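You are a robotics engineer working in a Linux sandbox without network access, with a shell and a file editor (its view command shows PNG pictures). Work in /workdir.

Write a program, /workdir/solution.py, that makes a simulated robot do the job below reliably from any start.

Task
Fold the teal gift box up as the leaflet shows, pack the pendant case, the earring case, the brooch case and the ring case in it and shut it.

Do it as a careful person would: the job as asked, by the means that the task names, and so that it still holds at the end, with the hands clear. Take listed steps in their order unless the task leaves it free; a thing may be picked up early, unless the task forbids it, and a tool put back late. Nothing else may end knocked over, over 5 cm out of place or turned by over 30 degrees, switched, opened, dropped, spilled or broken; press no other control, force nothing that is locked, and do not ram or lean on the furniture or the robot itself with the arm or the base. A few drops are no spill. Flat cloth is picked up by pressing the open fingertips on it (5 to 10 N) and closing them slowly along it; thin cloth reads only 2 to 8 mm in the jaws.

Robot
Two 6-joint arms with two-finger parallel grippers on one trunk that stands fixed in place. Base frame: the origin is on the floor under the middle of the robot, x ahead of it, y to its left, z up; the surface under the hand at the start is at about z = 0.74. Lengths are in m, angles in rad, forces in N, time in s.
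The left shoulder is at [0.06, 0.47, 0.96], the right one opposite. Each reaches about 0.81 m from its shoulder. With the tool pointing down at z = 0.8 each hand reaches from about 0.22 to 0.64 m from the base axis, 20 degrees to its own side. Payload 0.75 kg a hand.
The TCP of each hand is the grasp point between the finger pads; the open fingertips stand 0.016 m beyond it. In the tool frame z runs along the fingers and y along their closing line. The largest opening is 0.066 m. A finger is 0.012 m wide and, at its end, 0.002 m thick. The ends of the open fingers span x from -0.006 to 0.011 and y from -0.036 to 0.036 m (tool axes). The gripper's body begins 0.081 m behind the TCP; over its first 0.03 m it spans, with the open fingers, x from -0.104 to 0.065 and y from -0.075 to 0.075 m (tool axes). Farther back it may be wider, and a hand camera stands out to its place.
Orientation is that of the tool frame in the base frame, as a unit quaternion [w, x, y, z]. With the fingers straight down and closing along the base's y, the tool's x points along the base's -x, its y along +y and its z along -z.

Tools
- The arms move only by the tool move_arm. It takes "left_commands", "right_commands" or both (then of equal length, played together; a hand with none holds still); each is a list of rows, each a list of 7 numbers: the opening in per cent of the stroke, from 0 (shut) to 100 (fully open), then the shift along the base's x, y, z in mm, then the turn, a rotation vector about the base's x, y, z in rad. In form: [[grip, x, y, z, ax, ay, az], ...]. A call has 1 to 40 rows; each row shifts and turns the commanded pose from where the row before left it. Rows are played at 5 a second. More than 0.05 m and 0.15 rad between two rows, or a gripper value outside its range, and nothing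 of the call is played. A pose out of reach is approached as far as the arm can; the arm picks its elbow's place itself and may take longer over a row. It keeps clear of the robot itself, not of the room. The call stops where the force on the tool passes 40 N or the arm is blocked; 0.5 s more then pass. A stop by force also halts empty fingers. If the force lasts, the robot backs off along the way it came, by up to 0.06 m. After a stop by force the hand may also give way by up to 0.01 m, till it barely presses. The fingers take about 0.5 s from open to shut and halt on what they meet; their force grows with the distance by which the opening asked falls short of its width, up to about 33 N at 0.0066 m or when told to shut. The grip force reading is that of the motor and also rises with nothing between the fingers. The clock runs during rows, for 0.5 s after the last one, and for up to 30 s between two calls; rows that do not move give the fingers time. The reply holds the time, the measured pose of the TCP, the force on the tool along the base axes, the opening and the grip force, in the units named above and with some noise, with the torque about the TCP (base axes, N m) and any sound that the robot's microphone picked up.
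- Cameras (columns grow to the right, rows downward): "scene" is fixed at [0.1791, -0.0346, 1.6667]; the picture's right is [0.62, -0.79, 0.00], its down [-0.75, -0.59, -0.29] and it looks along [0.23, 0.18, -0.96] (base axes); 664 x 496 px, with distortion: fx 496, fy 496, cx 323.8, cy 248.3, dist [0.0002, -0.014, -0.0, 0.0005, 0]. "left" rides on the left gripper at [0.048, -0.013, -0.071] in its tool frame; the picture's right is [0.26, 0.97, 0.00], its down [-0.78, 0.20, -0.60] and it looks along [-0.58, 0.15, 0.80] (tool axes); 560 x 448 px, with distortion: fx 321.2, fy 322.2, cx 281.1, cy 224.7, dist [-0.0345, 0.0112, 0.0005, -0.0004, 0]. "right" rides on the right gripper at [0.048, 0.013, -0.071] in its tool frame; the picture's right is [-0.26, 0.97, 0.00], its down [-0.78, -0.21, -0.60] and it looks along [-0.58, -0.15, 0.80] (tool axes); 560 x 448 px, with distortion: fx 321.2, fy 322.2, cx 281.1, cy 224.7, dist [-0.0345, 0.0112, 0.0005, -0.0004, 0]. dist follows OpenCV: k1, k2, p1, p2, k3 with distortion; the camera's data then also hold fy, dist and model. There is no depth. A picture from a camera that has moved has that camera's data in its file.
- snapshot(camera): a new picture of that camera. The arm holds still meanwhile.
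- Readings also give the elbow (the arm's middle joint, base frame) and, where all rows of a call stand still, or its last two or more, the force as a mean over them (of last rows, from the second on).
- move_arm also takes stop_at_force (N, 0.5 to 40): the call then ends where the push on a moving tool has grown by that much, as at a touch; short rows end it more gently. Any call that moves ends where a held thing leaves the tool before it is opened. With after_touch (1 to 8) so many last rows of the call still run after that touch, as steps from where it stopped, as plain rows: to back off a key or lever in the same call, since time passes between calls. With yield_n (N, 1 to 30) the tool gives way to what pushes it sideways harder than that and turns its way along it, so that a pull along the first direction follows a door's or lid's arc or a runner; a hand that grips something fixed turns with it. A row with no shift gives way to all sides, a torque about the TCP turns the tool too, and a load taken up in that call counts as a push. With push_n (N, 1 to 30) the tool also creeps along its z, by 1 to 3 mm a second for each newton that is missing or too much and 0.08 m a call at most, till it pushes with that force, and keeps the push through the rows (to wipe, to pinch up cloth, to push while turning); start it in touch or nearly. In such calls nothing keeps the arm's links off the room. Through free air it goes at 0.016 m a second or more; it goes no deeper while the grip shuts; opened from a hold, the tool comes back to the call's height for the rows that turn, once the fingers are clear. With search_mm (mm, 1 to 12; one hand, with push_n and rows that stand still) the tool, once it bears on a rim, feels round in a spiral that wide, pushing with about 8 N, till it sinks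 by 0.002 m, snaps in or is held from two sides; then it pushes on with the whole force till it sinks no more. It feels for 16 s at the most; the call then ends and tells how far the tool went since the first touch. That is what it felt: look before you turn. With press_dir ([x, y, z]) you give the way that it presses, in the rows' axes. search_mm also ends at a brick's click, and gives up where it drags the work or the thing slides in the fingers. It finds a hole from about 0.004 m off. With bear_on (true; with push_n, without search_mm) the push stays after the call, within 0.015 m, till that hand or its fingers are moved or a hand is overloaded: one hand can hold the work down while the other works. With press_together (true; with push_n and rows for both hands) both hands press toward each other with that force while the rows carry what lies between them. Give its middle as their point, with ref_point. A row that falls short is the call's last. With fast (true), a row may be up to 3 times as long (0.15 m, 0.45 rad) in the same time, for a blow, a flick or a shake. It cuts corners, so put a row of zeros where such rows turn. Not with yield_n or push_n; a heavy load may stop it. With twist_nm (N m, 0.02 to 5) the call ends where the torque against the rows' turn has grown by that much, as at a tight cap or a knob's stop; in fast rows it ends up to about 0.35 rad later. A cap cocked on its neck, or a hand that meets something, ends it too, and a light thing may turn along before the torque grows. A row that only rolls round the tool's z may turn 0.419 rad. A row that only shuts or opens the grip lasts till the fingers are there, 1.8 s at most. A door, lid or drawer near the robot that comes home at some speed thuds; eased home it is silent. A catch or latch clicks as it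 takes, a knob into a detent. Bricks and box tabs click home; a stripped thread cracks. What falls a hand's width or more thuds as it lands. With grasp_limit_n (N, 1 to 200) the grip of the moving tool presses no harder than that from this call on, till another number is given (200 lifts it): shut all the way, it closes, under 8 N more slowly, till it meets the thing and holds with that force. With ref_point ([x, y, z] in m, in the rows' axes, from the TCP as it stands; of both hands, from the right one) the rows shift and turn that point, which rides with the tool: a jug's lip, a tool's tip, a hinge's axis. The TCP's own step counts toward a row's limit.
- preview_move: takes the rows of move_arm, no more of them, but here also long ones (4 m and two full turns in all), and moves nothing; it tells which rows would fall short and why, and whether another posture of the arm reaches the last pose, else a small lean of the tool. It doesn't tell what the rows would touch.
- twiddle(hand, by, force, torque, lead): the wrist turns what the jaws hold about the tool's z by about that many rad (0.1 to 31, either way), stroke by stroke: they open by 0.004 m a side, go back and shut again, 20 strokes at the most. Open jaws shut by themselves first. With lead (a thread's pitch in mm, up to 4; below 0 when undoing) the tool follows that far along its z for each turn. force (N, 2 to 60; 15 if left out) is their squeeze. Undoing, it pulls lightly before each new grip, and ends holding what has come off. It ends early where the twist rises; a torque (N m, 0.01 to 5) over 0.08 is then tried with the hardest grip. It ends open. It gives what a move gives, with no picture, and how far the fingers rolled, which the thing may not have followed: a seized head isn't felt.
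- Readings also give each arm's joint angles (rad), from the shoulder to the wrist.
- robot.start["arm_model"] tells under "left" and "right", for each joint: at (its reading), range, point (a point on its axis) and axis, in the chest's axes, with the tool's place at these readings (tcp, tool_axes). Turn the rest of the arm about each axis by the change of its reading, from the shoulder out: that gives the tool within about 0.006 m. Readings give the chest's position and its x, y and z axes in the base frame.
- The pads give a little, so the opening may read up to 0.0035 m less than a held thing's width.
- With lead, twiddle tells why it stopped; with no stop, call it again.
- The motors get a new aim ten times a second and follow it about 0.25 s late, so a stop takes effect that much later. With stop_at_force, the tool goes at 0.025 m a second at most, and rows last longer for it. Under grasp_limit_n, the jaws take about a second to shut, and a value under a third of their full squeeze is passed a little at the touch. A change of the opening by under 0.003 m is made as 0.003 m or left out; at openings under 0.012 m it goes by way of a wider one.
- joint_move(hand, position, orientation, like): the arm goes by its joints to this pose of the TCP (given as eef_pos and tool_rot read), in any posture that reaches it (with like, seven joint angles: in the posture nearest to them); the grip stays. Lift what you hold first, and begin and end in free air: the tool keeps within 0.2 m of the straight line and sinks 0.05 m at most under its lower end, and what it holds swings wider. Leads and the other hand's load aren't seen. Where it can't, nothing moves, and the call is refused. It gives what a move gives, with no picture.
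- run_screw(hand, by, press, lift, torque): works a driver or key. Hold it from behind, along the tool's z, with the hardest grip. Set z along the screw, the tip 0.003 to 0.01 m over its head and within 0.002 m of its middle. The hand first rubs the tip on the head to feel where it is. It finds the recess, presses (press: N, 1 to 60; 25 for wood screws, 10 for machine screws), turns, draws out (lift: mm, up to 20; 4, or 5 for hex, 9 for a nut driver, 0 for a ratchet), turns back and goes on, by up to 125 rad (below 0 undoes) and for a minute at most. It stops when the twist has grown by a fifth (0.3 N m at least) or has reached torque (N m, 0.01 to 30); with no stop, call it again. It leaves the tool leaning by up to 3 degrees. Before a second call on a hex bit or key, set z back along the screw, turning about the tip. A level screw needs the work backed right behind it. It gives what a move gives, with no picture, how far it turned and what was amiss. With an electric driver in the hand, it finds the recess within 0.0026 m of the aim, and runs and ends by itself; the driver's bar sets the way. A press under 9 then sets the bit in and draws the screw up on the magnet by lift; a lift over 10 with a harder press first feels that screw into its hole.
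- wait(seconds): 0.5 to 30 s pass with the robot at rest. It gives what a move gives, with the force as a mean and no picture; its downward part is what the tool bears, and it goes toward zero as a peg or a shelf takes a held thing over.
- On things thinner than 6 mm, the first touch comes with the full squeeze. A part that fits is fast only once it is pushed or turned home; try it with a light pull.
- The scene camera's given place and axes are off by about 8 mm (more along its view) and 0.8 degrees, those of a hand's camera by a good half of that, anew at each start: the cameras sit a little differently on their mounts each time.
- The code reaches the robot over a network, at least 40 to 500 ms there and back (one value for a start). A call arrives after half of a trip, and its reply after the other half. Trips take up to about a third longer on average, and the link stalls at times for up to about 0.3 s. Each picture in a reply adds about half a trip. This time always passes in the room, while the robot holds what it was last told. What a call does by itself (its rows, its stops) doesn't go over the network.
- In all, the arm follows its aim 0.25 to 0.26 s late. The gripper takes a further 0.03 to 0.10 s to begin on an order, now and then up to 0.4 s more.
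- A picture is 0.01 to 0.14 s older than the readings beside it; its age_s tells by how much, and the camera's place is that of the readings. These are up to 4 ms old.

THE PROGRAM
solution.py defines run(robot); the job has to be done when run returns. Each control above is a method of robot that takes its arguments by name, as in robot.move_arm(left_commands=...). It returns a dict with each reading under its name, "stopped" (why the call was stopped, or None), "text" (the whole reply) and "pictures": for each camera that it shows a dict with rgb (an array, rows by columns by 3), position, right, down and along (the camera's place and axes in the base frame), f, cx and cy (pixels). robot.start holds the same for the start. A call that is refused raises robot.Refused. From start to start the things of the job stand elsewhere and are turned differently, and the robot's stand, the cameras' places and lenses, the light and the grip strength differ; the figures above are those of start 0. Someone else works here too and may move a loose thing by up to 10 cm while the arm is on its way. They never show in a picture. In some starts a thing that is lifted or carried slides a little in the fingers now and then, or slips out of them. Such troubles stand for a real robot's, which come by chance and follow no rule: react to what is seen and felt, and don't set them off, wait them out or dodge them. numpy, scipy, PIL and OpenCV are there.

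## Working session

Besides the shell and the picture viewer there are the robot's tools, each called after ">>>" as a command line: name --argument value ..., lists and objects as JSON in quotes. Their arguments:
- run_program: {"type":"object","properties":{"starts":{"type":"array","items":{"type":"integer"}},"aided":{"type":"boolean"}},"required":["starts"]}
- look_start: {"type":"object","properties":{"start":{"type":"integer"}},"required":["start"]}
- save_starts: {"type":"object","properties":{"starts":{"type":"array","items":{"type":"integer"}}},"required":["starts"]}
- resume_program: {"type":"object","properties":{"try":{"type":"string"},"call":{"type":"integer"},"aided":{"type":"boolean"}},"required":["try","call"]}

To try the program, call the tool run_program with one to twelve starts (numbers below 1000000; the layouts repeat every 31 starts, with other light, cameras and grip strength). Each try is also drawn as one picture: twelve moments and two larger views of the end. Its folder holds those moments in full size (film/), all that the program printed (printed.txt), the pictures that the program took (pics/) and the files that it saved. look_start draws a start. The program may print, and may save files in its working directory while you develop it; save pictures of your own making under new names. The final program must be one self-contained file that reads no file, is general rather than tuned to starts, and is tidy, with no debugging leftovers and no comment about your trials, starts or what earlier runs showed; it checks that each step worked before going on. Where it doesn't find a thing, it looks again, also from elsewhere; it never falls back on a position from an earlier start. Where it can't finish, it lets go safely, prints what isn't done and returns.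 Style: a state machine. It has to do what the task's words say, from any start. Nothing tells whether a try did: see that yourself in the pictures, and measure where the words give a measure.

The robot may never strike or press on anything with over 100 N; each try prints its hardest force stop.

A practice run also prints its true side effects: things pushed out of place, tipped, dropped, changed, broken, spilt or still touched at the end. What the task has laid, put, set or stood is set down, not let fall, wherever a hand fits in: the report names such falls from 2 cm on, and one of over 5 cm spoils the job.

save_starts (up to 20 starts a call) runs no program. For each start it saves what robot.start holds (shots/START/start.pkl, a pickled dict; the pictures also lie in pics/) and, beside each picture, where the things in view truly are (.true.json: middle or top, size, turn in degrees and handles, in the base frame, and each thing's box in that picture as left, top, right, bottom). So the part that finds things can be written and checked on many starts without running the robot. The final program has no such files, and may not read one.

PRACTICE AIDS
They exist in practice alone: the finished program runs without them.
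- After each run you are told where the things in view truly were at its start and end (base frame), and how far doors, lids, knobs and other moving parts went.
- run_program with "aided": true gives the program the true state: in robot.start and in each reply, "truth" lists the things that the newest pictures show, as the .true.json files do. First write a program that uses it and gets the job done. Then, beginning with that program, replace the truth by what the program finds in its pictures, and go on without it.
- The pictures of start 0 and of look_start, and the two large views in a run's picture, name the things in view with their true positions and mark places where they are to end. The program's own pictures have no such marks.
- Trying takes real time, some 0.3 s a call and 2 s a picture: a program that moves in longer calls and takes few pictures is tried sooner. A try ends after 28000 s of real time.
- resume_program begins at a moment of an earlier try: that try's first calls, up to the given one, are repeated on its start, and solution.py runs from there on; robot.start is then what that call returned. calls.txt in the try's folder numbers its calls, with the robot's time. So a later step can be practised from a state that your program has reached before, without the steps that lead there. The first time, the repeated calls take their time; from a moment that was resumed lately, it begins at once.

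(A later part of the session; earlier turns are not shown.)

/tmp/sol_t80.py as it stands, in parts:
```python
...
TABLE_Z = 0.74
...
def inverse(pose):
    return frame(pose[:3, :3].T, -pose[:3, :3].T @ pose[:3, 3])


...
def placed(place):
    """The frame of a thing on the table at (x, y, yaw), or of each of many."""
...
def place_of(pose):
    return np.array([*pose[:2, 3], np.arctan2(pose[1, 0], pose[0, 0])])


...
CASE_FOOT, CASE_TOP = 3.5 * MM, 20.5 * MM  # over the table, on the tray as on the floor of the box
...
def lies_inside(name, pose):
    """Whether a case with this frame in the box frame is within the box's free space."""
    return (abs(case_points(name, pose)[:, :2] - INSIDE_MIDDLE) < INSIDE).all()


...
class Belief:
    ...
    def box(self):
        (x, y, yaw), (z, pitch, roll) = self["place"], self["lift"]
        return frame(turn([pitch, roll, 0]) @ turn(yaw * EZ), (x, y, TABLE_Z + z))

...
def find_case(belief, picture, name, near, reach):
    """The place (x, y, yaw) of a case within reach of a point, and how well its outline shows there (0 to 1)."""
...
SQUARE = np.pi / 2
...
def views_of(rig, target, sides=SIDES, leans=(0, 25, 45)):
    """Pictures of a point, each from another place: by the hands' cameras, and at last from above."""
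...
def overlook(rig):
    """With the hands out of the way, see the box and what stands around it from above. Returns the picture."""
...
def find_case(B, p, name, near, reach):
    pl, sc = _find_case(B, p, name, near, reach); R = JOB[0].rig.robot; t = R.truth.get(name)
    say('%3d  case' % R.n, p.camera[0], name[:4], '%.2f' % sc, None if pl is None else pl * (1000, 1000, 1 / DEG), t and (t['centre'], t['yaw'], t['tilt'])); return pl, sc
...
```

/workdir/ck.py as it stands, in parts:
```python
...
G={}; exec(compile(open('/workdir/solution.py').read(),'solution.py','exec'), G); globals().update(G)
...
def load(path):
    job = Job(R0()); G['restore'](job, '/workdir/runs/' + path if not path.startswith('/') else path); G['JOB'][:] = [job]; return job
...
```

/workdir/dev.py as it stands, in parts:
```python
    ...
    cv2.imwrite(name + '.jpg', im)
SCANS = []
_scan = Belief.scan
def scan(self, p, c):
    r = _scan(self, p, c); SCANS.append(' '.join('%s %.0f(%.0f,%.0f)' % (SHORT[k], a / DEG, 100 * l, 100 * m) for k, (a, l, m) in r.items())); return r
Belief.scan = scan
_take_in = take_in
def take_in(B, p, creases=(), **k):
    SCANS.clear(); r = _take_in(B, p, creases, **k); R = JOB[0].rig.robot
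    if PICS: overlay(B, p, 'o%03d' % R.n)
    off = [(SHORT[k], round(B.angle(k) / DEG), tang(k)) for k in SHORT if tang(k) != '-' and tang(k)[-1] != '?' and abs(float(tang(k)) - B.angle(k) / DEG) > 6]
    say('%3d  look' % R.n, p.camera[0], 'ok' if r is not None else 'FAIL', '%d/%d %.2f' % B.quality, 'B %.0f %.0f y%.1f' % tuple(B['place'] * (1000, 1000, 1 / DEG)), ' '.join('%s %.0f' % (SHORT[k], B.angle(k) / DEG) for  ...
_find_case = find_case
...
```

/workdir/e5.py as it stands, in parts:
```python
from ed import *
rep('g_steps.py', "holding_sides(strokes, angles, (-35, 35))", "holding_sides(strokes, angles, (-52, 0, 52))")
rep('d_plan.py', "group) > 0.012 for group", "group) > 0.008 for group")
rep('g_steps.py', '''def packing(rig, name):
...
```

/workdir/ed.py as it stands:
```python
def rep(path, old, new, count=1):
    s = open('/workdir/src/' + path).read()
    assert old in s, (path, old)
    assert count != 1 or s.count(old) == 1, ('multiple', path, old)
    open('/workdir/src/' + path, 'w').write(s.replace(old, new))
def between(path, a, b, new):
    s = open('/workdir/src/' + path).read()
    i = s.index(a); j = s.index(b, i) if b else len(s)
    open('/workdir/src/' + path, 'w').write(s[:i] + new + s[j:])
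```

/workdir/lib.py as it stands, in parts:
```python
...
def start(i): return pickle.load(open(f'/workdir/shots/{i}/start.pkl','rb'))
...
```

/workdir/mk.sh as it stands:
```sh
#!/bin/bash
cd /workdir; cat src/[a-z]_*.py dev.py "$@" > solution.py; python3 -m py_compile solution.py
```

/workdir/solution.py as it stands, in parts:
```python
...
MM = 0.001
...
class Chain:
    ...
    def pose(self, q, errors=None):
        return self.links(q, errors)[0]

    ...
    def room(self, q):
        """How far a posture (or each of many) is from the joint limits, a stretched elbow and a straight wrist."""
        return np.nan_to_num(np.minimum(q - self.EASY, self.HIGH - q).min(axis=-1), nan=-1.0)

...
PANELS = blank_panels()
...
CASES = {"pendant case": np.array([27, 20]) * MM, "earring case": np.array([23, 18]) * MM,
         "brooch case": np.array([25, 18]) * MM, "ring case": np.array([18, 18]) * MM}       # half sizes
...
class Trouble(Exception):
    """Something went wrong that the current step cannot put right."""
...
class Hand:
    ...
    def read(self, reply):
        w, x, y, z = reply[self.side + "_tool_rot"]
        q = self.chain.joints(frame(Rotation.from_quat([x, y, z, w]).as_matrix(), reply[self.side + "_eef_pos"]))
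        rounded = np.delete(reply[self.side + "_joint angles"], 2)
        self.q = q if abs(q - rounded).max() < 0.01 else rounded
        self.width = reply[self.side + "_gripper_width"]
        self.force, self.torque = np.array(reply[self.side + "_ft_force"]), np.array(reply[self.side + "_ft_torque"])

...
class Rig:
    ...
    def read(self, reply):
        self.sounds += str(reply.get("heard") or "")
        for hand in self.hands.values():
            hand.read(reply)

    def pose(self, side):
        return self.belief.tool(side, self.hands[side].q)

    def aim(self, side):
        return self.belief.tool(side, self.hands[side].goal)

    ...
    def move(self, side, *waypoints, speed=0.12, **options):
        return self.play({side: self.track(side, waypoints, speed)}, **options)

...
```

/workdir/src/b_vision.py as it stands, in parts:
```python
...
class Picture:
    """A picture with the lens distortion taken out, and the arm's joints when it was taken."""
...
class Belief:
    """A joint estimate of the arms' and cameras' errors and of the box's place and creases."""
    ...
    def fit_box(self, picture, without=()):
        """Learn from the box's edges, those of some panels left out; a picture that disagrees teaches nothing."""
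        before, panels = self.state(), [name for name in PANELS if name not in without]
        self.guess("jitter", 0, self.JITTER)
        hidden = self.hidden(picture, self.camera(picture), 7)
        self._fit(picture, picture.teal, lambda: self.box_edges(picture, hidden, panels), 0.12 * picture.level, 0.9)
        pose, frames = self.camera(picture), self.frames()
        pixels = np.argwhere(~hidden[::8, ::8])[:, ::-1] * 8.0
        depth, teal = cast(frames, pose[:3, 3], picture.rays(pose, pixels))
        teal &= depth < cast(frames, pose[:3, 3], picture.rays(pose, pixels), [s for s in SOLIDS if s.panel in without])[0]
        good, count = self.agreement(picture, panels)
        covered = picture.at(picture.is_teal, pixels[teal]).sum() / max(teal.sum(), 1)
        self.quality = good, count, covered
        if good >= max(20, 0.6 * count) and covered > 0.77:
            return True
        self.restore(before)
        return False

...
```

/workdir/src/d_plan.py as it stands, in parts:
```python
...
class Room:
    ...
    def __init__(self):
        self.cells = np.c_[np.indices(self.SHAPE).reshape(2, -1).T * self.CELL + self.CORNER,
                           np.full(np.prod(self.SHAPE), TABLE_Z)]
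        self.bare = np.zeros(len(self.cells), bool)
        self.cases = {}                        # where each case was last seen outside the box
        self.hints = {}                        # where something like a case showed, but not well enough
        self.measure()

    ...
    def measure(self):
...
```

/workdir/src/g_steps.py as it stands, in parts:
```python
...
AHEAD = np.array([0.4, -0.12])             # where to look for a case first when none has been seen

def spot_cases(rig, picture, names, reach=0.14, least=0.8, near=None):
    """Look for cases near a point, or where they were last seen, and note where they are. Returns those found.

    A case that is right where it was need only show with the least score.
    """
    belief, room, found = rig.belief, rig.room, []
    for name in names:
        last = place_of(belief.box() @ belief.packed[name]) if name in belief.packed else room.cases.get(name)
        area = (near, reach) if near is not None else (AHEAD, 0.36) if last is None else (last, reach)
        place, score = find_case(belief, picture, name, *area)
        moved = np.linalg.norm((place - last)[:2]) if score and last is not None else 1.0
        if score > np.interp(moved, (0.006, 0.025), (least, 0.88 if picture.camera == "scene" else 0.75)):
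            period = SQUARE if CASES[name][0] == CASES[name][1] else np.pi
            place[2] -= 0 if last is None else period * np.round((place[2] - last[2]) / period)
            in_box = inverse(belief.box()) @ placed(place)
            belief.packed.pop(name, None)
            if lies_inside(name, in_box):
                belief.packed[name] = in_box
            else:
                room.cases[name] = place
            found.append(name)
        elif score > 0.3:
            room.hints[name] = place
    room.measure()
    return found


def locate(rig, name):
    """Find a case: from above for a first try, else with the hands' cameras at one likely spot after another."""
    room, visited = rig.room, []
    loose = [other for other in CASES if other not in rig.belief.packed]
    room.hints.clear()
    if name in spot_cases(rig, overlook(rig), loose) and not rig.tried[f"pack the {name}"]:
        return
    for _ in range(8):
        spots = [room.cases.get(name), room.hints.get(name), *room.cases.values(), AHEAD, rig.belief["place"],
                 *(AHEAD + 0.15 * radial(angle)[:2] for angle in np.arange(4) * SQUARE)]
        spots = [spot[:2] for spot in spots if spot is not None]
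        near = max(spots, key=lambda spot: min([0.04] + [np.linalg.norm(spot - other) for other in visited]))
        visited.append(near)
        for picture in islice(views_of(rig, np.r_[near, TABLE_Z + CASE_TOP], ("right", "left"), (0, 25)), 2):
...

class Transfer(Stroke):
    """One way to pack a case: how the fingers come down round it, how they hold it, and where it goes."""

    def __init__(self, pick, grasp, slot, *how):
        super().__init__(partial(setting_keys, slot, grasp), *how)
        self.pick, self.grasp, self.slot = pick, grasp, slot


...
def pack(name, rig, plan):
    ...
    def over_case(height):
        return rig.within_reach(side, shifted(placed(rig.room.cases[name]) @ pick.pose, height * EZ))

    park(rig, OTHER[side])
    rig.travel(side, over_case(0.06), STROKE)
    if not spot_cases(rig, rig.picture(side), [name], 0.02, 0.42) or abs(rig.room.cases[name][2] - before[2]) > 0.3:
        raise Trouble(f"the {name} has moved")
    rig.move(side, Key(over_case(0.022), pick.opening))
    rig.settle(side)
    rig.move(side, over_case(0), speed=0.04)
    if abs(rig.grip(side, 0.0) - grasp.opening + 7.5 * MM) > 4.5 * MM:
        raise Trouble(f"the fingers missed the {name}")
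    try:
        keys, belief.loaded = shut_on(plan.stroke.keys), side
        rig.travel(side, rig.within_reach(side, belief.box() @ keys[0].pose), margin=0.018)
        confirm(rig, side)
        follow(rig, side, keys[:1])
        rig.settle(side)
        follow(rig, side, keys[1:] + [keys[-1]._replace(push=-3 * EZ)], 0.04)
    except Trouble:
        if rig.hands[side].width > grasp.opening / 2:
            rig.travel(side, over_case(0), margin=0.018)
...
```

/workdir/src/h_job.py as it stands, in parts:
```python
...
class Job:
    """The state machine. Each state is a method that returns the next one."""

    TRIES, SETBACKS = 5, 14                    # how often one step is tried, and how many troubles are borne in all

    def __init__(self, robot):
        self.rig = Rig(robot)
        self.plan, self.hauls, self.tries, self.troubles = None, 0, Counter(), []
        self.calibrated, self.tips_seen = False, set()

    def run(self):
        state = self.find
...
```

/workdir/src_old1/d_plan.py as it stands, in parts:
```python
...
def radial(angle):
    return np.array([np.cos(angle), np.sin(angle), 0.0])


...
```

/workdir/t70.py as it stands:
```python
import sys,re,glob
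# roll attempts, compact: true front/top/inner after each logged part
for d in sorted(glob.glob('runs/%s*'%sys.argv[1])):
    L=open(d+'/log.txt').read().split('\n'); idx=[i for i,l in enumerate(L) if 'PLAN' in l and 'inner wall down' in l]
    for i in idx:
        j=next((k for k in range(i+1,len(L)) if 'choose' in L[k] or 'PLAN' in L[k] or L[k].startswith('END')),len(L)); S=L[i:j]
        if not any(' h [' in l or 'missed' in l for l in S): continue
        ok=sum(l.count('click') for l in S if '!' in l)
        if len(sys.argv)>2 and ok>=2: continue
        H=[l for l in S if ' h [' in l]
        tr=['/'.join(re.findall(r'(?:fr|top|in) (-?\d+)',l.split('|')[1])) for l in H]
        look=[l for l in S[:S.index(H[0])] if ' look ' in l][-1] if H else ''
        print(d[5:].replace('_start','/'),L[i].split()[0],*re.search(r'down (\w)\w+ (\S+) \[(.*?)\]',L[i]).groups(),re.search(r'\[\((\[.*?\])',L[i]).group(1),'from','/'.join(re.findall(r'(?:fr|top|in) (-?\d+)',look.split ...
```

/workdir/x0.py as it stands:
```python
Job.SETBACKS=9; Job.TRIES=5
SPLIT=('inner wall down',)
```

>>> resume_program --try "084_start68" --call 279 --aided true

```text
start 68: the program ran to its end; ended at 845 s after 61 calls; force stops 0; side effects: none; picture: runs/086_start68/film.png
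truly, at the start (base frame, m): teal gift box middle [0.305, 0.177, 0.741], turned -91.0 degrees; pendant case middle [0.272, -0.146, 0.752], turned 12.0 degrees; teal gift box inside top [0.306, 0.177, 0.743], turned -91.0 degrees; earring case middle [0.353, -0.135, 0.752], turned 2.0 degrees; brooch case middle [0.26, -0.067, 0.752], turned 5.0 degrees; ring case middle [0.342, -0.056, 0.752], turned 16.0 degrees; order tray middle [0.306, -0.101, 0.744], turned 8.0 degrees; polishing cloth middle [0.408, -0.347, 0.756], its own corners [[0.324, -0.313, 0.741], [0.304, -0.395, 0.742], [0.474, -0.345, 0.741], [0.445, -0.222, 0.741]], 32% lying open; teal gift box right side middle [0.302, 0.071, 0.741], turned to 0.0 degrees (shut 90.0, open 0.0); teal gift box back wall middle [0.391, 0.176, 0.741], turned to -0.0 degrees (shut 90.0, open 0.0); teal gift box right back ear middle [0.388, 0.069, 0.741], turned to 0.0 degrees (shut 90.0, open 0.0); teal gift box front wall middle [0.218, 0.179, 0.741], turned to -0.0 degrees (shut 90.0, open 0.0); teal gift box right front ear middle [0.214, 0.073, 0.741], turned to -0.0 degrees (shut 90.0, open 0.0); teal gift box lid middle [0.473, 0.174, 0.741], turned to -0.0 degrees (shut 90.0, open 0.0); teal gift box right lid wing middle [0.473, 0.077, 0.741], turned to 0.0 degrees (shut 90.0, open 0.0); teal gift box wall top middle [0.194, 0.18, 0.741], turned to -0.0 degrees (shut 90.0, open 0.0)
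truly, at the end (base frame, m): teal gift box middle [0.329, 0.183, 0.742], turned -76.0 degrees; pendant case middle [0.265, -0.155, 0.752], turned 9.0 degrees; teal gift box inside top [0.331, 0.184, 0.743], turned -76.0 degrees; earring case middle [0.347, -0.147, 0.752], turned 0.0 degrees; brooch case middle [0.258, -0.076, 0.752], turned 2.0 degrees; ring case middle [0.339, -0.068, 0.752], turned 14.0 degrees; teal gift box wall top middle [0.267, 0.168, 0.782], turned to 81.4 degrees (shut 90.0, open 0.0); teal gift box front wall middle [0.264, 0.167, 0.762], turned to 89.3 degrees (shut 90.0, open 0.0); teal gift box inner wall middle [0.271, 0.169, 0.763], turned to 97.4 degrees (shut 90.0, open 0.0); teal gift box right side middle [0.35, 0.099, 0.762], turned to 88.7 degrees (shut 90.0, open 0.0); teal gift box left side middle [0.308, 0.268, 0.762], turned to 88.6 degrees (shut 90.0, open 0.0); teal gift box right back ear middle [0.407, 0.137, 0.762], turned to 85.7 degrees (shut 90.0, open 0.0); polishing cloth middle [0.408, -0.347, 0.756], its own corners [[0.324, -0.313, 0.741], [0.304, -0.395, 0.742], [0.474, -0.345, 0.741], [0.445, -0.222, 0.741]], 32% lying open; teal gift box left back ear middle [0.376, 0.261, 0.762], turned to 87.4 degrees (shut 90.0, open 0.0); teal gift box back wall middle [0.413, 0.204, 0.742], turned to -0.1 degrees (shut 90.0, open 0.0); order tray middle [0.301, -0.112, 0.744], turned 5.0 degrees
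truly, parts that move: teal gift box right side turns from 90 (shut) to 0 (open) degrees: 0 at the start, 0 to 143.4 on the way, 88.7 at the end; teal gift box back wall turns from 90 (shut) to 0 (open) degrees: -0 at the start, -0.8 to 1.7 on the way, -0.1 at the end; teal gift box right back ear turns from 90 (shut) to 0 (open) degrees: 0 at the start, -20.5 to 148 on the way, 85.7 at the end; teal gift box front wall turns from 90 (shut) to 0 (open) degrees: -0 at the start, -0.3 to 90.9 on the way, 89.3 at the end; teal gift box right front ear turns from 90 (shut) to 0 (open) degrees: -0 at the start, -20.6 to 147.3 on the way, 89.5 at the end; teal gift box lid turns from 90 (shut) to 0 (open) degrees: -0 at the start, -0.3 to 1.1 on the way, 0.1 at the end; teal gift box right lid wing turns from 90 (shut) to 0 (open) degrees: 0 at the start, 0 to 1.1 on the way, 1 at the end; teal gift box wall top turns from 90 (shut) to 0 (open) degrees: -0 at the start, -0.2 to 81.4 on the way, 81.4 at the end
```

```bash
cd /workdir; python3 t70.py 086 | cut -c1-250; W=200 ./L 596 790 084_start62 | sed -E 's/\| y.*//; s/\| T.*//' | grep -vE " look s|case s (earr|ring|broo)" | cut -c1-150 | head -70
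```

```text
086/68 279 l 0.15 0.0, 0.559, 0.524, 1.0 [96, 4, 41] from 34/10/46 34/10/46 59/12/54 82/18/72 90/21/82 91/22/89 91/22/94 91/23/101 91/29/110 90/44/120 91/51/122 ['8.1', '8.4', '8.4'] ck 2 
597 case s pend 0.00 None ([0.415, -0.065, 0.752], -78.0, 0)
599 case r pend 0.98 [419.1 -60.7 103.8] ([0.415, -0.065, 0.752], -78.0, 0)
599 PLAN 0s pack the pendant case left 0.32 [] [] 
602 case l pend 1.00 [420.5 -61.3 102.7] ([0.415, -0.065, 0.752], -78.0, 0)
608 grip l [263 75 9] miss [-1. 1.6 -3.1] F [-1 -1 1] w 38.3 
611 look l FAIL 35/68 0.99 B 317 192 y276.7 
614 TROUBLE the box is not to be seen
617 grip 200 l [266 64 9] miss [ 0.4 -1.3 -0.8] F [-2 -2 0] w 64.2 
624 look l ok 180/215 0.97 B 316 192 y276.8 
626 case s pend 0.00 None ([0.404, -0.07, 0.752], -78.0, 0)
628 case r pend 0.96 [407.7 -65.9 103.2] ([0.404, -0.07, 0.752], -78.0, 0)
628 PLAN 1s pack the pendant case left 0.05 [] [] 1 [331.2 206.8 266.8]
630 PLAN 1s pack the pendant case left 0.05 [] [] 1 [331.2 206.8 266.8]
632 look l ok 78/80 0.99 B 315 191 y277.0 
633 f [] l [-89 -9 18] miss [-1.9 -9.4 -3.6] F [0 2 2] w 31.2 
634 grip 15 l [-89 -10 17] miss [ -2.1 -10. -4.4] F [1 2 3] w 2.2 
636 grip 200 l [-98 33 23] miss [1. 0.5 0.2] F [1 1 0] w 30.1 
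639 look l ok 99/104 0.98 B 343 207 y266.9 
641 case s pend 0.00 None ([0.404, -0.07, 0.752], -78.0, 0)
643 case r pend 0.94 [407.3 -65.7 103.5] ([0.404, -0.07, 0.752], -78.0, 0)
643 PLAN 0s pack the pendant case left 0.10 [] [] 
646 case l pend 0.95 [406.3 -65.1 101.5] ([0.404, -0.07, 0.752], -78.0, 0)
652 grip l [278 74 23] miss [ 8.7 -4.6 10.8] F [-1 1 8] w 0.0 
652 TROUBLE the fingers missed the pendant case
655 grip 200 l [280 71 23] miss [ 2.3 -3.1 0.3] F [3 2 0] w 26.0 
662 look l ok 174/209 0.97 B 343 207 y266.8 
664 case s pend 0.22 [386. -90.9 117. ] ([0.397, -0.081, 0.752], -75.0, 0)
666 case r pend 0.98 [400.7 -77. 106.5] ([0.397, -0.081, 0.752], -75.0, 0)
666 PLAN 1s pack the pendant case right 0.00 [] [] 4 [313.3 161.7 306.8]
668 PLAN 1s pack the pendant case right 0.00 [] [] 4 [313.3 161.7 306.8]
670 look l ok 84/86 0.98 B 342 206 y266.8 
671 f [] l [-84 23 20] miss [ 3.1 -7.1 -1.5] F [0 1 2] w 31.0 
672 grip 15 l [-84 22 18] miss [ 3. -7.7 -3.5] F [-1 -2 4] w 2.2 
674 grip 200 l [-38 -66 22] miss [ 2.3 -7.1 -0.2] F [0 1 0] w 30.1 
677 look l ok 124/137 0.98 B 312 165 y305.4 
679 case s pend 0.08 [ 392.8 -105.3 99. ] ([0.397, -0.081, 0.752], -75.0, 0)
681 case r pend 0.98 [400.4 -76.8 106.3] ([0.397, -0.081, 0.752], -75.0, 0)
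681 PLAN 0s pack the pendant case right 0.11 [] [] 
683 case r pend 0.83 [402. -78.4 105.5] ([0.397, -0.081, 0.752], -75.0, 0)
689 grip r [250 -66 12] miss [-0.1 1. 0. ] F [ 2 -5 2] w 51.9 
691 look r ok 64/65 0.99 B 310 165 y305.4 
692 f [] r [ 35 -22 61] miss [ 0.7 -1.1 -1.8] F [-5 7 -1] w 51.9 
696 f [] r [ 34 -22 11] miss [-0.4 -0.8 -1.8] F [-2 2 4] w 51.9 
698 grip r [ 33 -22 11] miss [-1.4 -1. -1.8] F [-3 4 0] w 60.1 
699 f [] r [ 34 -23 61] miss [ 0.2 -1.9 -1.5] F [ 0 0 -3] w 60.1 
701 look r ok 140/161 0.97 B 310 165 y305.3 
701 case r pend 0.82 [309.2 123.7 126.2] ([0.308, 0.122, 0.751], -55.0, 0)
705 case r earr 1.00 [ 459.3 -130.9 118.5] ([0.456, -0.136, 0.752], -62.0, 0)
705 PLAN 4s pack the earring case right 0.02 [] [] 5 [325.4 149.9 355.3]
707 PLAN 4s pack the earring case right 0.02 [] [] 5 [325.4 149.9 355.3]
709 look l ok 31/35 0.97 B 312 166 y305.4 
710 f [] l [82 -2 19] miss [-4.2 -2.2 -2.6] F [ 2 -1 2] w 29.9 
711 grip 15 l [81 -1 17] miss [-5.3 -0.9 -4.5] F [2 0 6] w 2.2 
713 grip 200 l [76 65 21] miss [-0.7 -2.7 -1.4] F [ 4 1 -1] w 30.1 
716 look l ok 102/130 0.99 B 322 150 y354.9 
720 case r earr 1.00 [ 459.7 -130.6 118.4] ([0.456, -0.136, 0.752], -62.0, 0)
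720 PLAN 0s pack the earring case right 0.17 [] [] 
722 case r earr 0.83 [ 461.3 -131.6 118.1] ([0.456, -0.136, 0.752], -62.0, 0)
728 grip r [ 167 -271 11] miss [ 2.7 -3. -1.7] F [-3 -3 2] w 44.9 
730 look r ok 78/82 0.99 B 322 151 y354.8 
731 f [] r [-36 -25 58] miss [-2.1 -3.3 -4.3] F [-3 -8 0] w 44.9 
735 f [] r [-35 -22 10] miss [-1.3 -1.1 -2. ] F [2 3 1] w 44.9 
737 grip r [-36 -24 9] miss [-2.1 -2.7 -3.3] F [ 0 -1 0] w 51.9 
738 f [] r [-36 -22 62] miss [-1.6 -0.5 -0.3] F [ 0 -2 -3] w 51.9 
740 look r ok 114/123 0.97 B 322 151 y354.9 
740 case r earr 1.00 [282.7 128.1 -4.9] ([0.282, 0.127, 0.751], -5.0, 0)
744 case r broo 1.00 [479.3 -18.2 121.8] ([0.476, -0.023, 0.752], -59.0, 0)
744 PLAN 0s pack the brooch case left 0.05 [] [] 
747 case l broo 1.00 [480. -19.1 121.7] ([0.476, -0.023, 0.752], -59.0, 0)
753 grip l [ 170 -169 24] miss [ -2.7 -13.1 11.5] F [-4 5 6] w 0.0 
```

```bash
cd /workdir; python3 - <<'E'
from ed import rep, between
rep('g_steps.py','''    rig.move(side, over_case(0), speed=0.04)
    if abs(rig.grip''','''    rig.move(side, over_case(0), speed=0.04)
    if rig.pose(side)[2, 3] > rig.aim(side)[2, 3] + 7 * MM:
        rig.move(side, over_case(0.04))
        raise Trouble(f"the fingers came down on the {name}")
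    if abs(rig.grip''')
rep('b_vision.py','''        self.quality = good, count, covered
''','')
rep('h_job.py','TRIES, SETBACKS = 5, 14 ','TRIES, SETBACKS = 7, 22 ')
s=open('/workdir/dev.py').read()
s=s.replace("SCANS = []\n","""SCANS = []
Belief.quality = 0, 0
_agreement = Belief.agreement
def agreement(self, p, panels):
    r = _agreement(self, p, panels)
    if len(panels) == len(PANELS): self.quality = r
    return r
Belief.agreement = agreement
""").replace("'%d/%d %.2f' % B.quality","'%d/%d' % B.quality")
open('/workdir/dev.py','w').write(s)
open('/workdir/x0.py','w').write("Job.SETBACKS=8; Job.TRIES=5\n")
E
./mk.sh x0.py; python3 -m pyflakes solution.py 2>/dev/null | head; cat > t81.py <<'E'
# offline smoke test of the case search on saved pictures
from ck import *
import pp
job=load('084_start70/ck_%s.pkl'%sorted(int(f.split('_')[-1][:-4]) for f in __import__('glob').glob('runs/084_start70/ck_*'))[-4]); rig=job.rig
print(rig.belief.packed.keys(), rig.room.cases.keys())
rig.robot.n=0
import inspect; print(inspect.signature(pp.pictures_of))
st=lib.start(0)
p=Picture('scene',st['pictures']['scene'],{s:h.q for s,h in rig.hands.items()},{s:0.066 for s in rig.hands})
G['say']=print
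print(spot_cases(rig,p,list(CASES))); rig.belief.packed.clear(); rig.room.cases.clear(); print(spot_cases(rig,p,list(CASES)),rig.room.hints); print(spot_cases(rig,p,list(CASES),0.2,0.7,np.array([0.4,-0.1])))
E
python3 t81.py 2>&1 | tail -18 | cut -c1-200
```

```text
dict_keys(['pendant case', 'earring case']) dict_keys(['pendant case', 'earring case', 'brooch case', 'ring case'])
(run)
  0  case s pend 0.00 None ([0.298, 0.045, 0.751], 158.0, 0)
  0  case s earr 0.00 None ([0.357, 0.021, 0.751], 158.0, 0)
  0  case s broo 0.00 None ([0.384, -0.209, 0.752], 85.0, 0)
  0  case s ring 0.00 None ([0.386, -0.127, 0.752], 96.0, 0)
[]
  0  case s pend 0.52 [ 571.9 -135.     0.2] ([0.298, 0.045, 0.751], 158.0, 0)
  0  case s earr 0.00 None ([0.357, 0.021, 0.751], 158.0, 0)
  0  case s broo 0.81 [713.1 170.9  51.7] ([0.384, -0.209, 0.752], 85.0, 0)
  0  case s ring 0.00 None ([0.386, -0.127, 0.752], 96.0, 0)
[] {'pendant case': array([ 0.6, -0.1,  0. ]), 'brooch case': array([0.7, 0.2, 0.9])}
  0  case s pend 0.52 [ 571.5 -135.     0.2] ([0.298, 0.045, 0.751], 158.0, 0)
  0  case s earr 0.00 None ([0.357, 0.021, 0.751], 158.0, 0)
  0  case s broo 0.00 None ([0.384, -0.209, 0.752], 85.0, 0)
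  0  case s ring 0.00 None ([0.386, -0.127, 0.752], 96.0, 0)
[]
```

```bash
cd /workdir; python3 - <<'E'
from ed import rep, between
between('g_steps.py','def spot_cases(','class Transfer(','''def spot_cases(rig, picture, names, reach=0.14, least=0.8, near=None):
    """Look for cases near a point, or where they were last seen, and note where they are. Returns those found.

    A case that is right where it is expected need only show with the least score.
    """
    belief, room, found = rig.belief, rig.room, []
    for name in names:
        last = place_of(belief.box() @ belief.packed[name]) if name in belief.packed else room.cases.get(name)
        expected = last if near is None else near
        place, score = find_case(belief, picture, name, *((AHEAD, 0.36) if expected is None else (expected, reach)))
        moved = np.linalg.norm(place[:2] - expected[:2]) if score and expected is not None else np.inf
        if score > np.interp(moved, (0.006, 0.025), (least, 0.88)):
            period = SQUARE if CASES[name][0] == CASES[name][1] else np.pi
            place[2] -= 0 if last is None else period * np.round((place[2] - last[2]) / period)
            in_box = inverse(belief.box()) @ placed(place)
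            belief.packed.pop(name, None)
            if lies_inside(name, in_box):
                belief.packed[name] = in_box
            else:
                room.cases[name] = place
            found.append(name)
        elif score > 0.3:
            room.hints[name].append((score, place))
    room.measure()
    return found


def locate(rig, name):
    """Find a case: from above for a first try, else with the hands' cameras at one likely spot after another."""
    room, visited = rig.room, []
    loose = [other for other in CASES if other not in rig.belief.packed]
    room.hints.clear()
    if name in spot_cases(rig, overlook(rig), loose) and not rig.tried[f"pack the {name}"]:
        return
    for _ in range(8):
        hints = [place for _, place in sorted(room.hints[name], key=lambda hint: -hint[0])[:2]]
        spots = [room.cases.get(name), *hints, *room.cases.values(), AHEAD, rig.belief["place"],
                 *(AHEAD + 0.15 * radial(angle)[:2] for angle in np.arange(4) * SQUARE)]
        near = max((spot[:2] for spot in spots if spot is not None),
                   key=lambda spot: min([0.03] + [np.linalg.norm(spot - other) for other in visited]))
        visited.append(near)
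        for picture in islice(views_of(rig, np.r_[near, TABLE_Z + CASE_TOP], ("right", "left"), (0, 25)), 2):
            spot_cases(rig, picture, [other for other in loose if other not in (name, *room.cases)])
            if spot_cases(rig, picture, [name], 0.2, 0.66, near):
                return
    raise Trouble(f"the {name} is not to be seen")


''')
rep('d_plan.py','self.hints = {}                        #','self.hints = defaultdict(list)         #')
E
./mk.sh x0.py; python3 t81.py 2>&1 | tail -3 | cut -c1-200
```

```text
  0  case s broo 0.00 None ([0.384, -0.209, 0.752], 85.0, 0)
  0  case s ring 0.00 None ([0.386, -0.127, 0.752], 96.0, 0)
[]
```

>>> run_program --starts '[62,66,67,70,71,77,48,50,52,55,57,59]' --aided true

```text
start 62: the program ran to its end; ended at 1774 s after 759 calls; force stops 0; side effects: none; picture: runs/087_start62/film.png
truly, at the start (base frame, m): teal gift box middle [0.368, 0.236, 0.741], turned -91.0 degrees; pendant case middle [0.354, -0.055, 0.752], turned -20.0 degrees; teal gift box inside top [0.369, 0.236, 0.743], turned -91.0 degrees; earring case middle [0.428, -0.088, 0.752], turned -30.0 degrees; brooch case middle [0.386, 0.018, 0.752], turned -27.0 degrees; ring case middle [0.461, -0.015, 0.752], turned -16.0 degrees; teal gift box left back ear middle [0.455, 0.342, 0.741], turned to 0.0 degrees (shut 90.0, open 0.0); teal gift box left lid wing middle [0.539, 0.331, 0.741], turned to 0.0 degrees (shut 90.0, open 0.0); teal gift box back wall middle [0.454, 0.235, 0.741], turned to -0.0 degrees (shut 90.0, open 0.0); teal gift box left side middle [0.369, 0.343, 0.741], turned to 0.0 degrees (shut 90.0, open 0.0); teal gift box lid middle [0.536, 0.235, 0.741], turned to -0.0 degrees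 (shut 90.0, open 0.0); teal gift box lid flap middle [0.613, 0.234, 0.741], turned to 0.0 degrees (shut 90.0, open 0.0); teal gift box left front ear middle [0.281, 0.344, 0.741], turned to -0.0 degrees (shut 90.0, open 0.0); teal gift box right back ear middle [0.452, 0.129, 0.741], turned to 0.0 degrees (shut 90.0, open 0.0); teal gift box right lid wing middle [0.537, 0.138, 0.741], turned to 0.0 degrees (shut 90.0, open 0.0); teal gift box front wall middle [0.281, 0.237, 0.741], turned to -0.0 degrees (shut 90.0, open 0.0)
truly, at the end (base frame, m): teal gift box middle [0.309, 0.154, 0.741], turned 5.0 degrees; teal gift box inside top [0.308, 0.156, 0.743], turned 5.0 degrees; polishing cloth middle [0.408, -0.297, 0.756], its own corners [[0.324, -0.263, 0.741], [0.304, -0.345, 0.742], [0.474, -0.295, 0.741], [0.445, -0.172, 0.741]], 32% lying open; teal gift box back wall middle [0.303, 0.222, 0.762], turned to 87.0 degrees (shut 90.0, open 0.0); teal gift box left back ear middle [0.24, 0.213, 0.762], turned to 89.5 degrees (shut 90.0, open 0.0); teal gift box lid middle [0.308, 0.161, 0.779], turned to 95.1 degrees (shut 90.0, open 0.0); teal gift box right lid wing middle [0.388, 0.166, 0.764], turned to 99.1 degrees (shut 90.0, open 0.0); folded work t-shirt middle [0.372, 0.694, 0.769], turned -88.0 degrees; teal gift box right side middle [0.395, 0.161, 0.762], turned to 89.8 degrees (shut 90.0, open 0.0); folded work t-shirt middle [0.378, 0.688, 0.749], turned -90.0 degrees; teal gift box left lid wing middle [0.228, 0.153, 0.764], turned to 96.2 degrees (shut 90.0, open 0.0); teal gift box left side middle [0.222, 0.147, 0.762], turned to 89.5 degrees (shut 90.0, open 0.0); teal gift box wall top middle [0.314, 0.091, 0.782], turned to 83.9 degrees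 (shut 90.0, open 0.0); teal gift box lid flap middle [0.313, 0.099, 0.761], turned to 84.3 degrees (shut 90.0, open 0.0); teal gift box inner wall middle [0.313, 0.095, 0.763], turned to 95.0 degrees (shut 90.0, open 0.0); teal gift box front wall middle [0.314, 0.088, 0.762], turned to 89.3 degrees (shut 90.0, open 0.0)
truly, parts that move: teal gift box left back ear turns from 90 (shut) to 0 (open) degrees: 0 at the start, -11.9 to 152.2 on the way, 89.5 at the end; teal gift box left lid wing turns from 90 (shut) to 0 (open) degrees: 0 at the start, 0 to 169.5 on the way, 96.2 at the end; teal gift box back wall turns from 90 (shut) to 0 (open) degrees: -0 at the start, -0.6 to 90.6 on the way, 87 at the end; teal gift box left side turns from 90 (shut) to 0 (open) degrees: 0 at the start, 0 to 141.7 on the way, 89.5 at the end; teal gift box lid turns from 90 (shut) to 0 (open) degrees: -0 at the start, -0.2 to 95.1 on the way, 95.1 at the end; teal gift box lid flap turns from 90 (shut) to 0 (open) degrees: 0 at the start, -0.3 to 113.2 on the way, 84.3 at the end; teal gift box left front ear turns from 90 (shut) to 0 (open) degrees: -0 at the start, -11.6 to 152.7 on the way, 89.5 at the end; teal gift box right back ear turns from 90 (shut) to 0 (open) degrees: 0 at the start, -22.7 to 149.3 on the way, 89.3 at the end
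The box is folded, packed and shut.

start 66: the program ran to its end; ended at 1673 s after 781 calls; force stops 0; side effects: none; picture: runs/087_start66/film.png
truly, at the start (base frame, m): teal gift box middle [0.324, 0.234, 0.741], turned -65.0 degrees; pendant case middle [0.31, 0.007, 0.752], turned -85.0 degrees; teal gift box inside top [0.326, 0.235, 0.743], turned -65.0 degrees; earring case middle [0.311, -0.075, 0.752], turned -95.0 degrees; brooch case middle [0.39, 0.008, 0.752], turned -92.0 degrees; ring case middle [0.391, -0.074, 0.752], turned -81.0 degrees; teal gift box lid middle [0.476, 0.306, 0.741], turned to -0.0 degrees (shut 90.0, open 0.0); teal gift box back wall middle [0.403, 0.271, 0.741], turned to -0.0 degrees (shut 90.0, open 0.0); order tray middle [0.351, -0.032, 0.744], turned -89.0 degrees; teal gift box left lid wing middle [0.437, 0.395, 0.741], turned to 0.0 degrees (shut 90.0, open 0.0); teal gift box left back ear middle [0.356, 0.367, 0.741], turned to 0.0 degrees (shut 90.0, open 0.0); teal gift box lid flap middle [0.546, 0.339, 0.741], turned to 0.0 degrees (shut 90.0, open 0.0); teal gift box right lid wing middle [0.52, 0.22, 0.741], turned to 0.0 degrees (shut 90.0, open 0.0); teal gift box right back ear middle [0.447, 0.175, 0.741], turned to 0.0 degrees (shut 90.0, open 0.0); teal gift box right front ear middle [0.29, 0.1, 0.741], turned to -0.0 degrees (shut 90.0, open 0.0); teal gift box left side middle [0.278, 0.33, 0.741], turned to 0.0 degrees (shut 90.0, open 0.0)
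truly, at the end (base frame, m): teal gift box middle [0.304, 0.16, 0.741], turned 4.0 degrees; teal gift box inside top [0.304, 0.161, 0.743], turned 4.0 degrees; polishing cloth middle [0.408, -0.297, 0.756], its own corners [[0.324, -0.263, 0.741], [0.304, -0.345, 0.742], [0.474, -0.295, 0.741], [0.445, -0.172, 0.741]], 32% lying open; teal gift box back wall middle [0.299, 0.227, 0.762], turned to 87.8 degrees (shut 90.0, open 0.0); teal gift box left back ear middle [0.236, 0.218, 0.761], turned to 90.6 degrees (shut 90.0, open 0.0); teal gift box lid middle [0.303, 0.166, 0.778], turned to 95.2 degrees (shut 90.0, open 0.0); teal gift box right lid wing middle [0.383, 0.17, 0.764], turned to 99.4 degrees (shut 90.0, open 0.0); folded work t-shirt middle [0.372, 0.691, 0.769], turned -89.0 degrees; folded work t-shirt middle [0.378, 0.683, 0.749], turned -91.0 degrees; teal gift box right side middle [0.39, 0.166, 0.762], turned to 89.6 degrees (shut 90.0, open 0.0); teal gift box left lid wing middle [0.223, 0.159, 0.763], turned to 97.2 degrees (shut 90.0, open 0.0); teal gift box left side middle [0.217, 0.153, 0.762], turned to 89.6 degrees (shut 90.0, open 0.0); teal gift box wall top middle [0.308, 0.096, 0.782], turned to 84.0 degrees (shut 90.0, open 0.0); teal gift box lid flap middle [0.308, 0.104, 0.759], turned to 84.5 degrees (shut 90.0, open 0.0); teal gift box inner wall middle [0.308, 0.1, 0.763], turned to 94.9 degrees (shut 90.0, open 0.0); teal gift box front wall middle [0.309, 0.093, 0.762], turned to 89.3 degrees (shut 90.0, open 0.0)
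truly, parts that move: teal gift box lid turns from 90 (shut) to 0 (open) degrees: -0 at the start, -0.3 to 95.2 on the way, 95.2 at the end; teal gift box back wall turns from 90 (shut) to 0 (open) degrees: -0 at the start, -0.8 to 90.6 on the way, 87.8 at the end; teal gift box left lid wing turns from 90 (shut) to 0 (open) degrees: 0 at the start, 0 to 168.8 on the way, 97.2 at the end; teal gift box left back ear turns from 90 (shut) to 0 (open) degrees: 0 at the start, -9.4 to 151 on the way, 90.6 at the end; teal gift box lid flap turns from 90 (shut) to 0 (open) degrees: 0 at the start, 0 to 111.3 on the way, 84.5 at the end; teal gift box right lid wing turns from 90 (shut) to 0 (open) degrees: 0 at the start, 0 to 172 on the way, 99.4 at the end; teal gift box right back ear turns from 90 (shut) to 0 (open) degrees: 0 at the start, -20.9 to 151.3 on the way, 90.4 at the end; teal gift box right front ear turns from 90 (shut) to 0 (open) degrees: -0 at the start, -21 to 147.1 on the way, 89.5 at the end
The box is folded, packed and shut.

start 67: the program ran to its end; ended at 2001 s after 792 calls; force stops 0; side effects: none; picture: runs/087_start67/film.png
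truly, at the start (base frame, m): teal gift box middle [0.387, 0.282, 0.741], turned -70.0 degrees; pendant case middle [0.378, -0.1, 0.752], turned 4.0 degrees; teal gift box inside top [0.388, 0.283, 0.743], turned -70.0 degrees; earring case middle [0.46, -0.1, 0.752], turned -6.0 degrees; brooch case middle [0.378, -0.02, 0.752], turned -3.0 degrees; ring case middle [0.46, -0.02, 0.752], turned 8.0 degrees; order tray middle [0.418, -0.06, 0.744], turned 0.0 degrees; teal gift box front wall middle [0.305, 0.253, 0.741], turned to -0.0 degrees (shut 90.0, open 0.0); teal gift box right front ear middle [0.34, 0.152, 0.741], turned to -0.0 degrees (shut 90.0, open 0.0); teal gift box right side middle [0.423, 0.182, 0.741], turned to 0.0 degrees (shut 90.0, open 0.0); teal gift box wall top middle [0.283, 0.245, 0.741], turned to -0.0 degrees (shut 90.0, open 0.0); teal gift box inner wall middle [0.261, 0.237, 0.741], turned to 0.0 degrees (shut 90.0, open 0.0); teal gift box right back ear middle [0.504, 0.212, 0.741], turned to 0.0 degrees (shut 90.0, open 0.0); teal gift box back wall middle [0.468, 0.312, 0.741], turned to -0.0 degrees (shut 90.0, open 0.0); teal gift box left front ear middle [0.267, 0.353, 0.741], turned to -0.0 degrees (shut 90.0, open 0.0); teal gift box left side middle [0.35, 0.383, 0.741], turned to 0.0 degrees (shut 90.0, open 0.0)
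truly, at the end (base frame, m): teal gift box middle [0.36, 0.13, 0.741], turned 2.0 degrees; teal gift box inside top [0.36, 0.132, 0.743], turned 2.0 degrees; polishing cloth middle [0.458, -0.297, 0.756], its own corners [[0.374, -0.263, 0.741], [0.354, -0.345, 0.742], [0.524, -0.295, 0.741], [0.495, -0.172, 0.741]], 32% lying open; teal gift box back wall middle [0.358, 0.198, 0.762], turned to 87.0 degrees (shut 90.0, open 0.0); teal gift box left back ear middle [0.295, 0.192, 0.761], turned to 89.3 degrees (shut 90.0, open 0.0); teal gift box lid middle [0.36, 0.137, 0.78], turned to 94.6 degrees (shut 90.0, open 0.0); folded work t-shirt middle [0.422, 0.691, 0.769], turned -89.0 degrees; folded work t-shirt middle [0.428, 0.683, 0.749], turned -91.0 degrees; teal gift box left lid wing middle [0.28, 0.133, 0.765], turned to 97.0 degrees (shut 90.0, open 0.0); teal gift box left side middle [0.274, 0.128, 0.762], turned to 89.6 degrees (shut 90.0, open 0.0); teal gift box right lid wing middle [0.439, 0.138, 0.765], turned to 100.5 degrees (shut 90.0, open 0.0); teal gift box right side middle [0.447, 0.133, 0.762], turned to 89.6 degrees (shut 90.0, open 0.0); teal gift box lid flap middle [0.362, 0.075, 0.762], turned to 84.9 degrees (shut 90.0, open 0.0); teal gift box wall top middle [0.362, 0.067, 0.782], turned to 86.0 degrees (shut 90.0, open 0.0); teal gift box inner wall middle [0.362, 0.07, 0.762], turned to 93.0 degrees (shut 90.0, open 0.0); teal gift box left front ear middle [0.301, 0.065, 0.762], turned to 89.5 degrees (shut 90.0, open 0.0)
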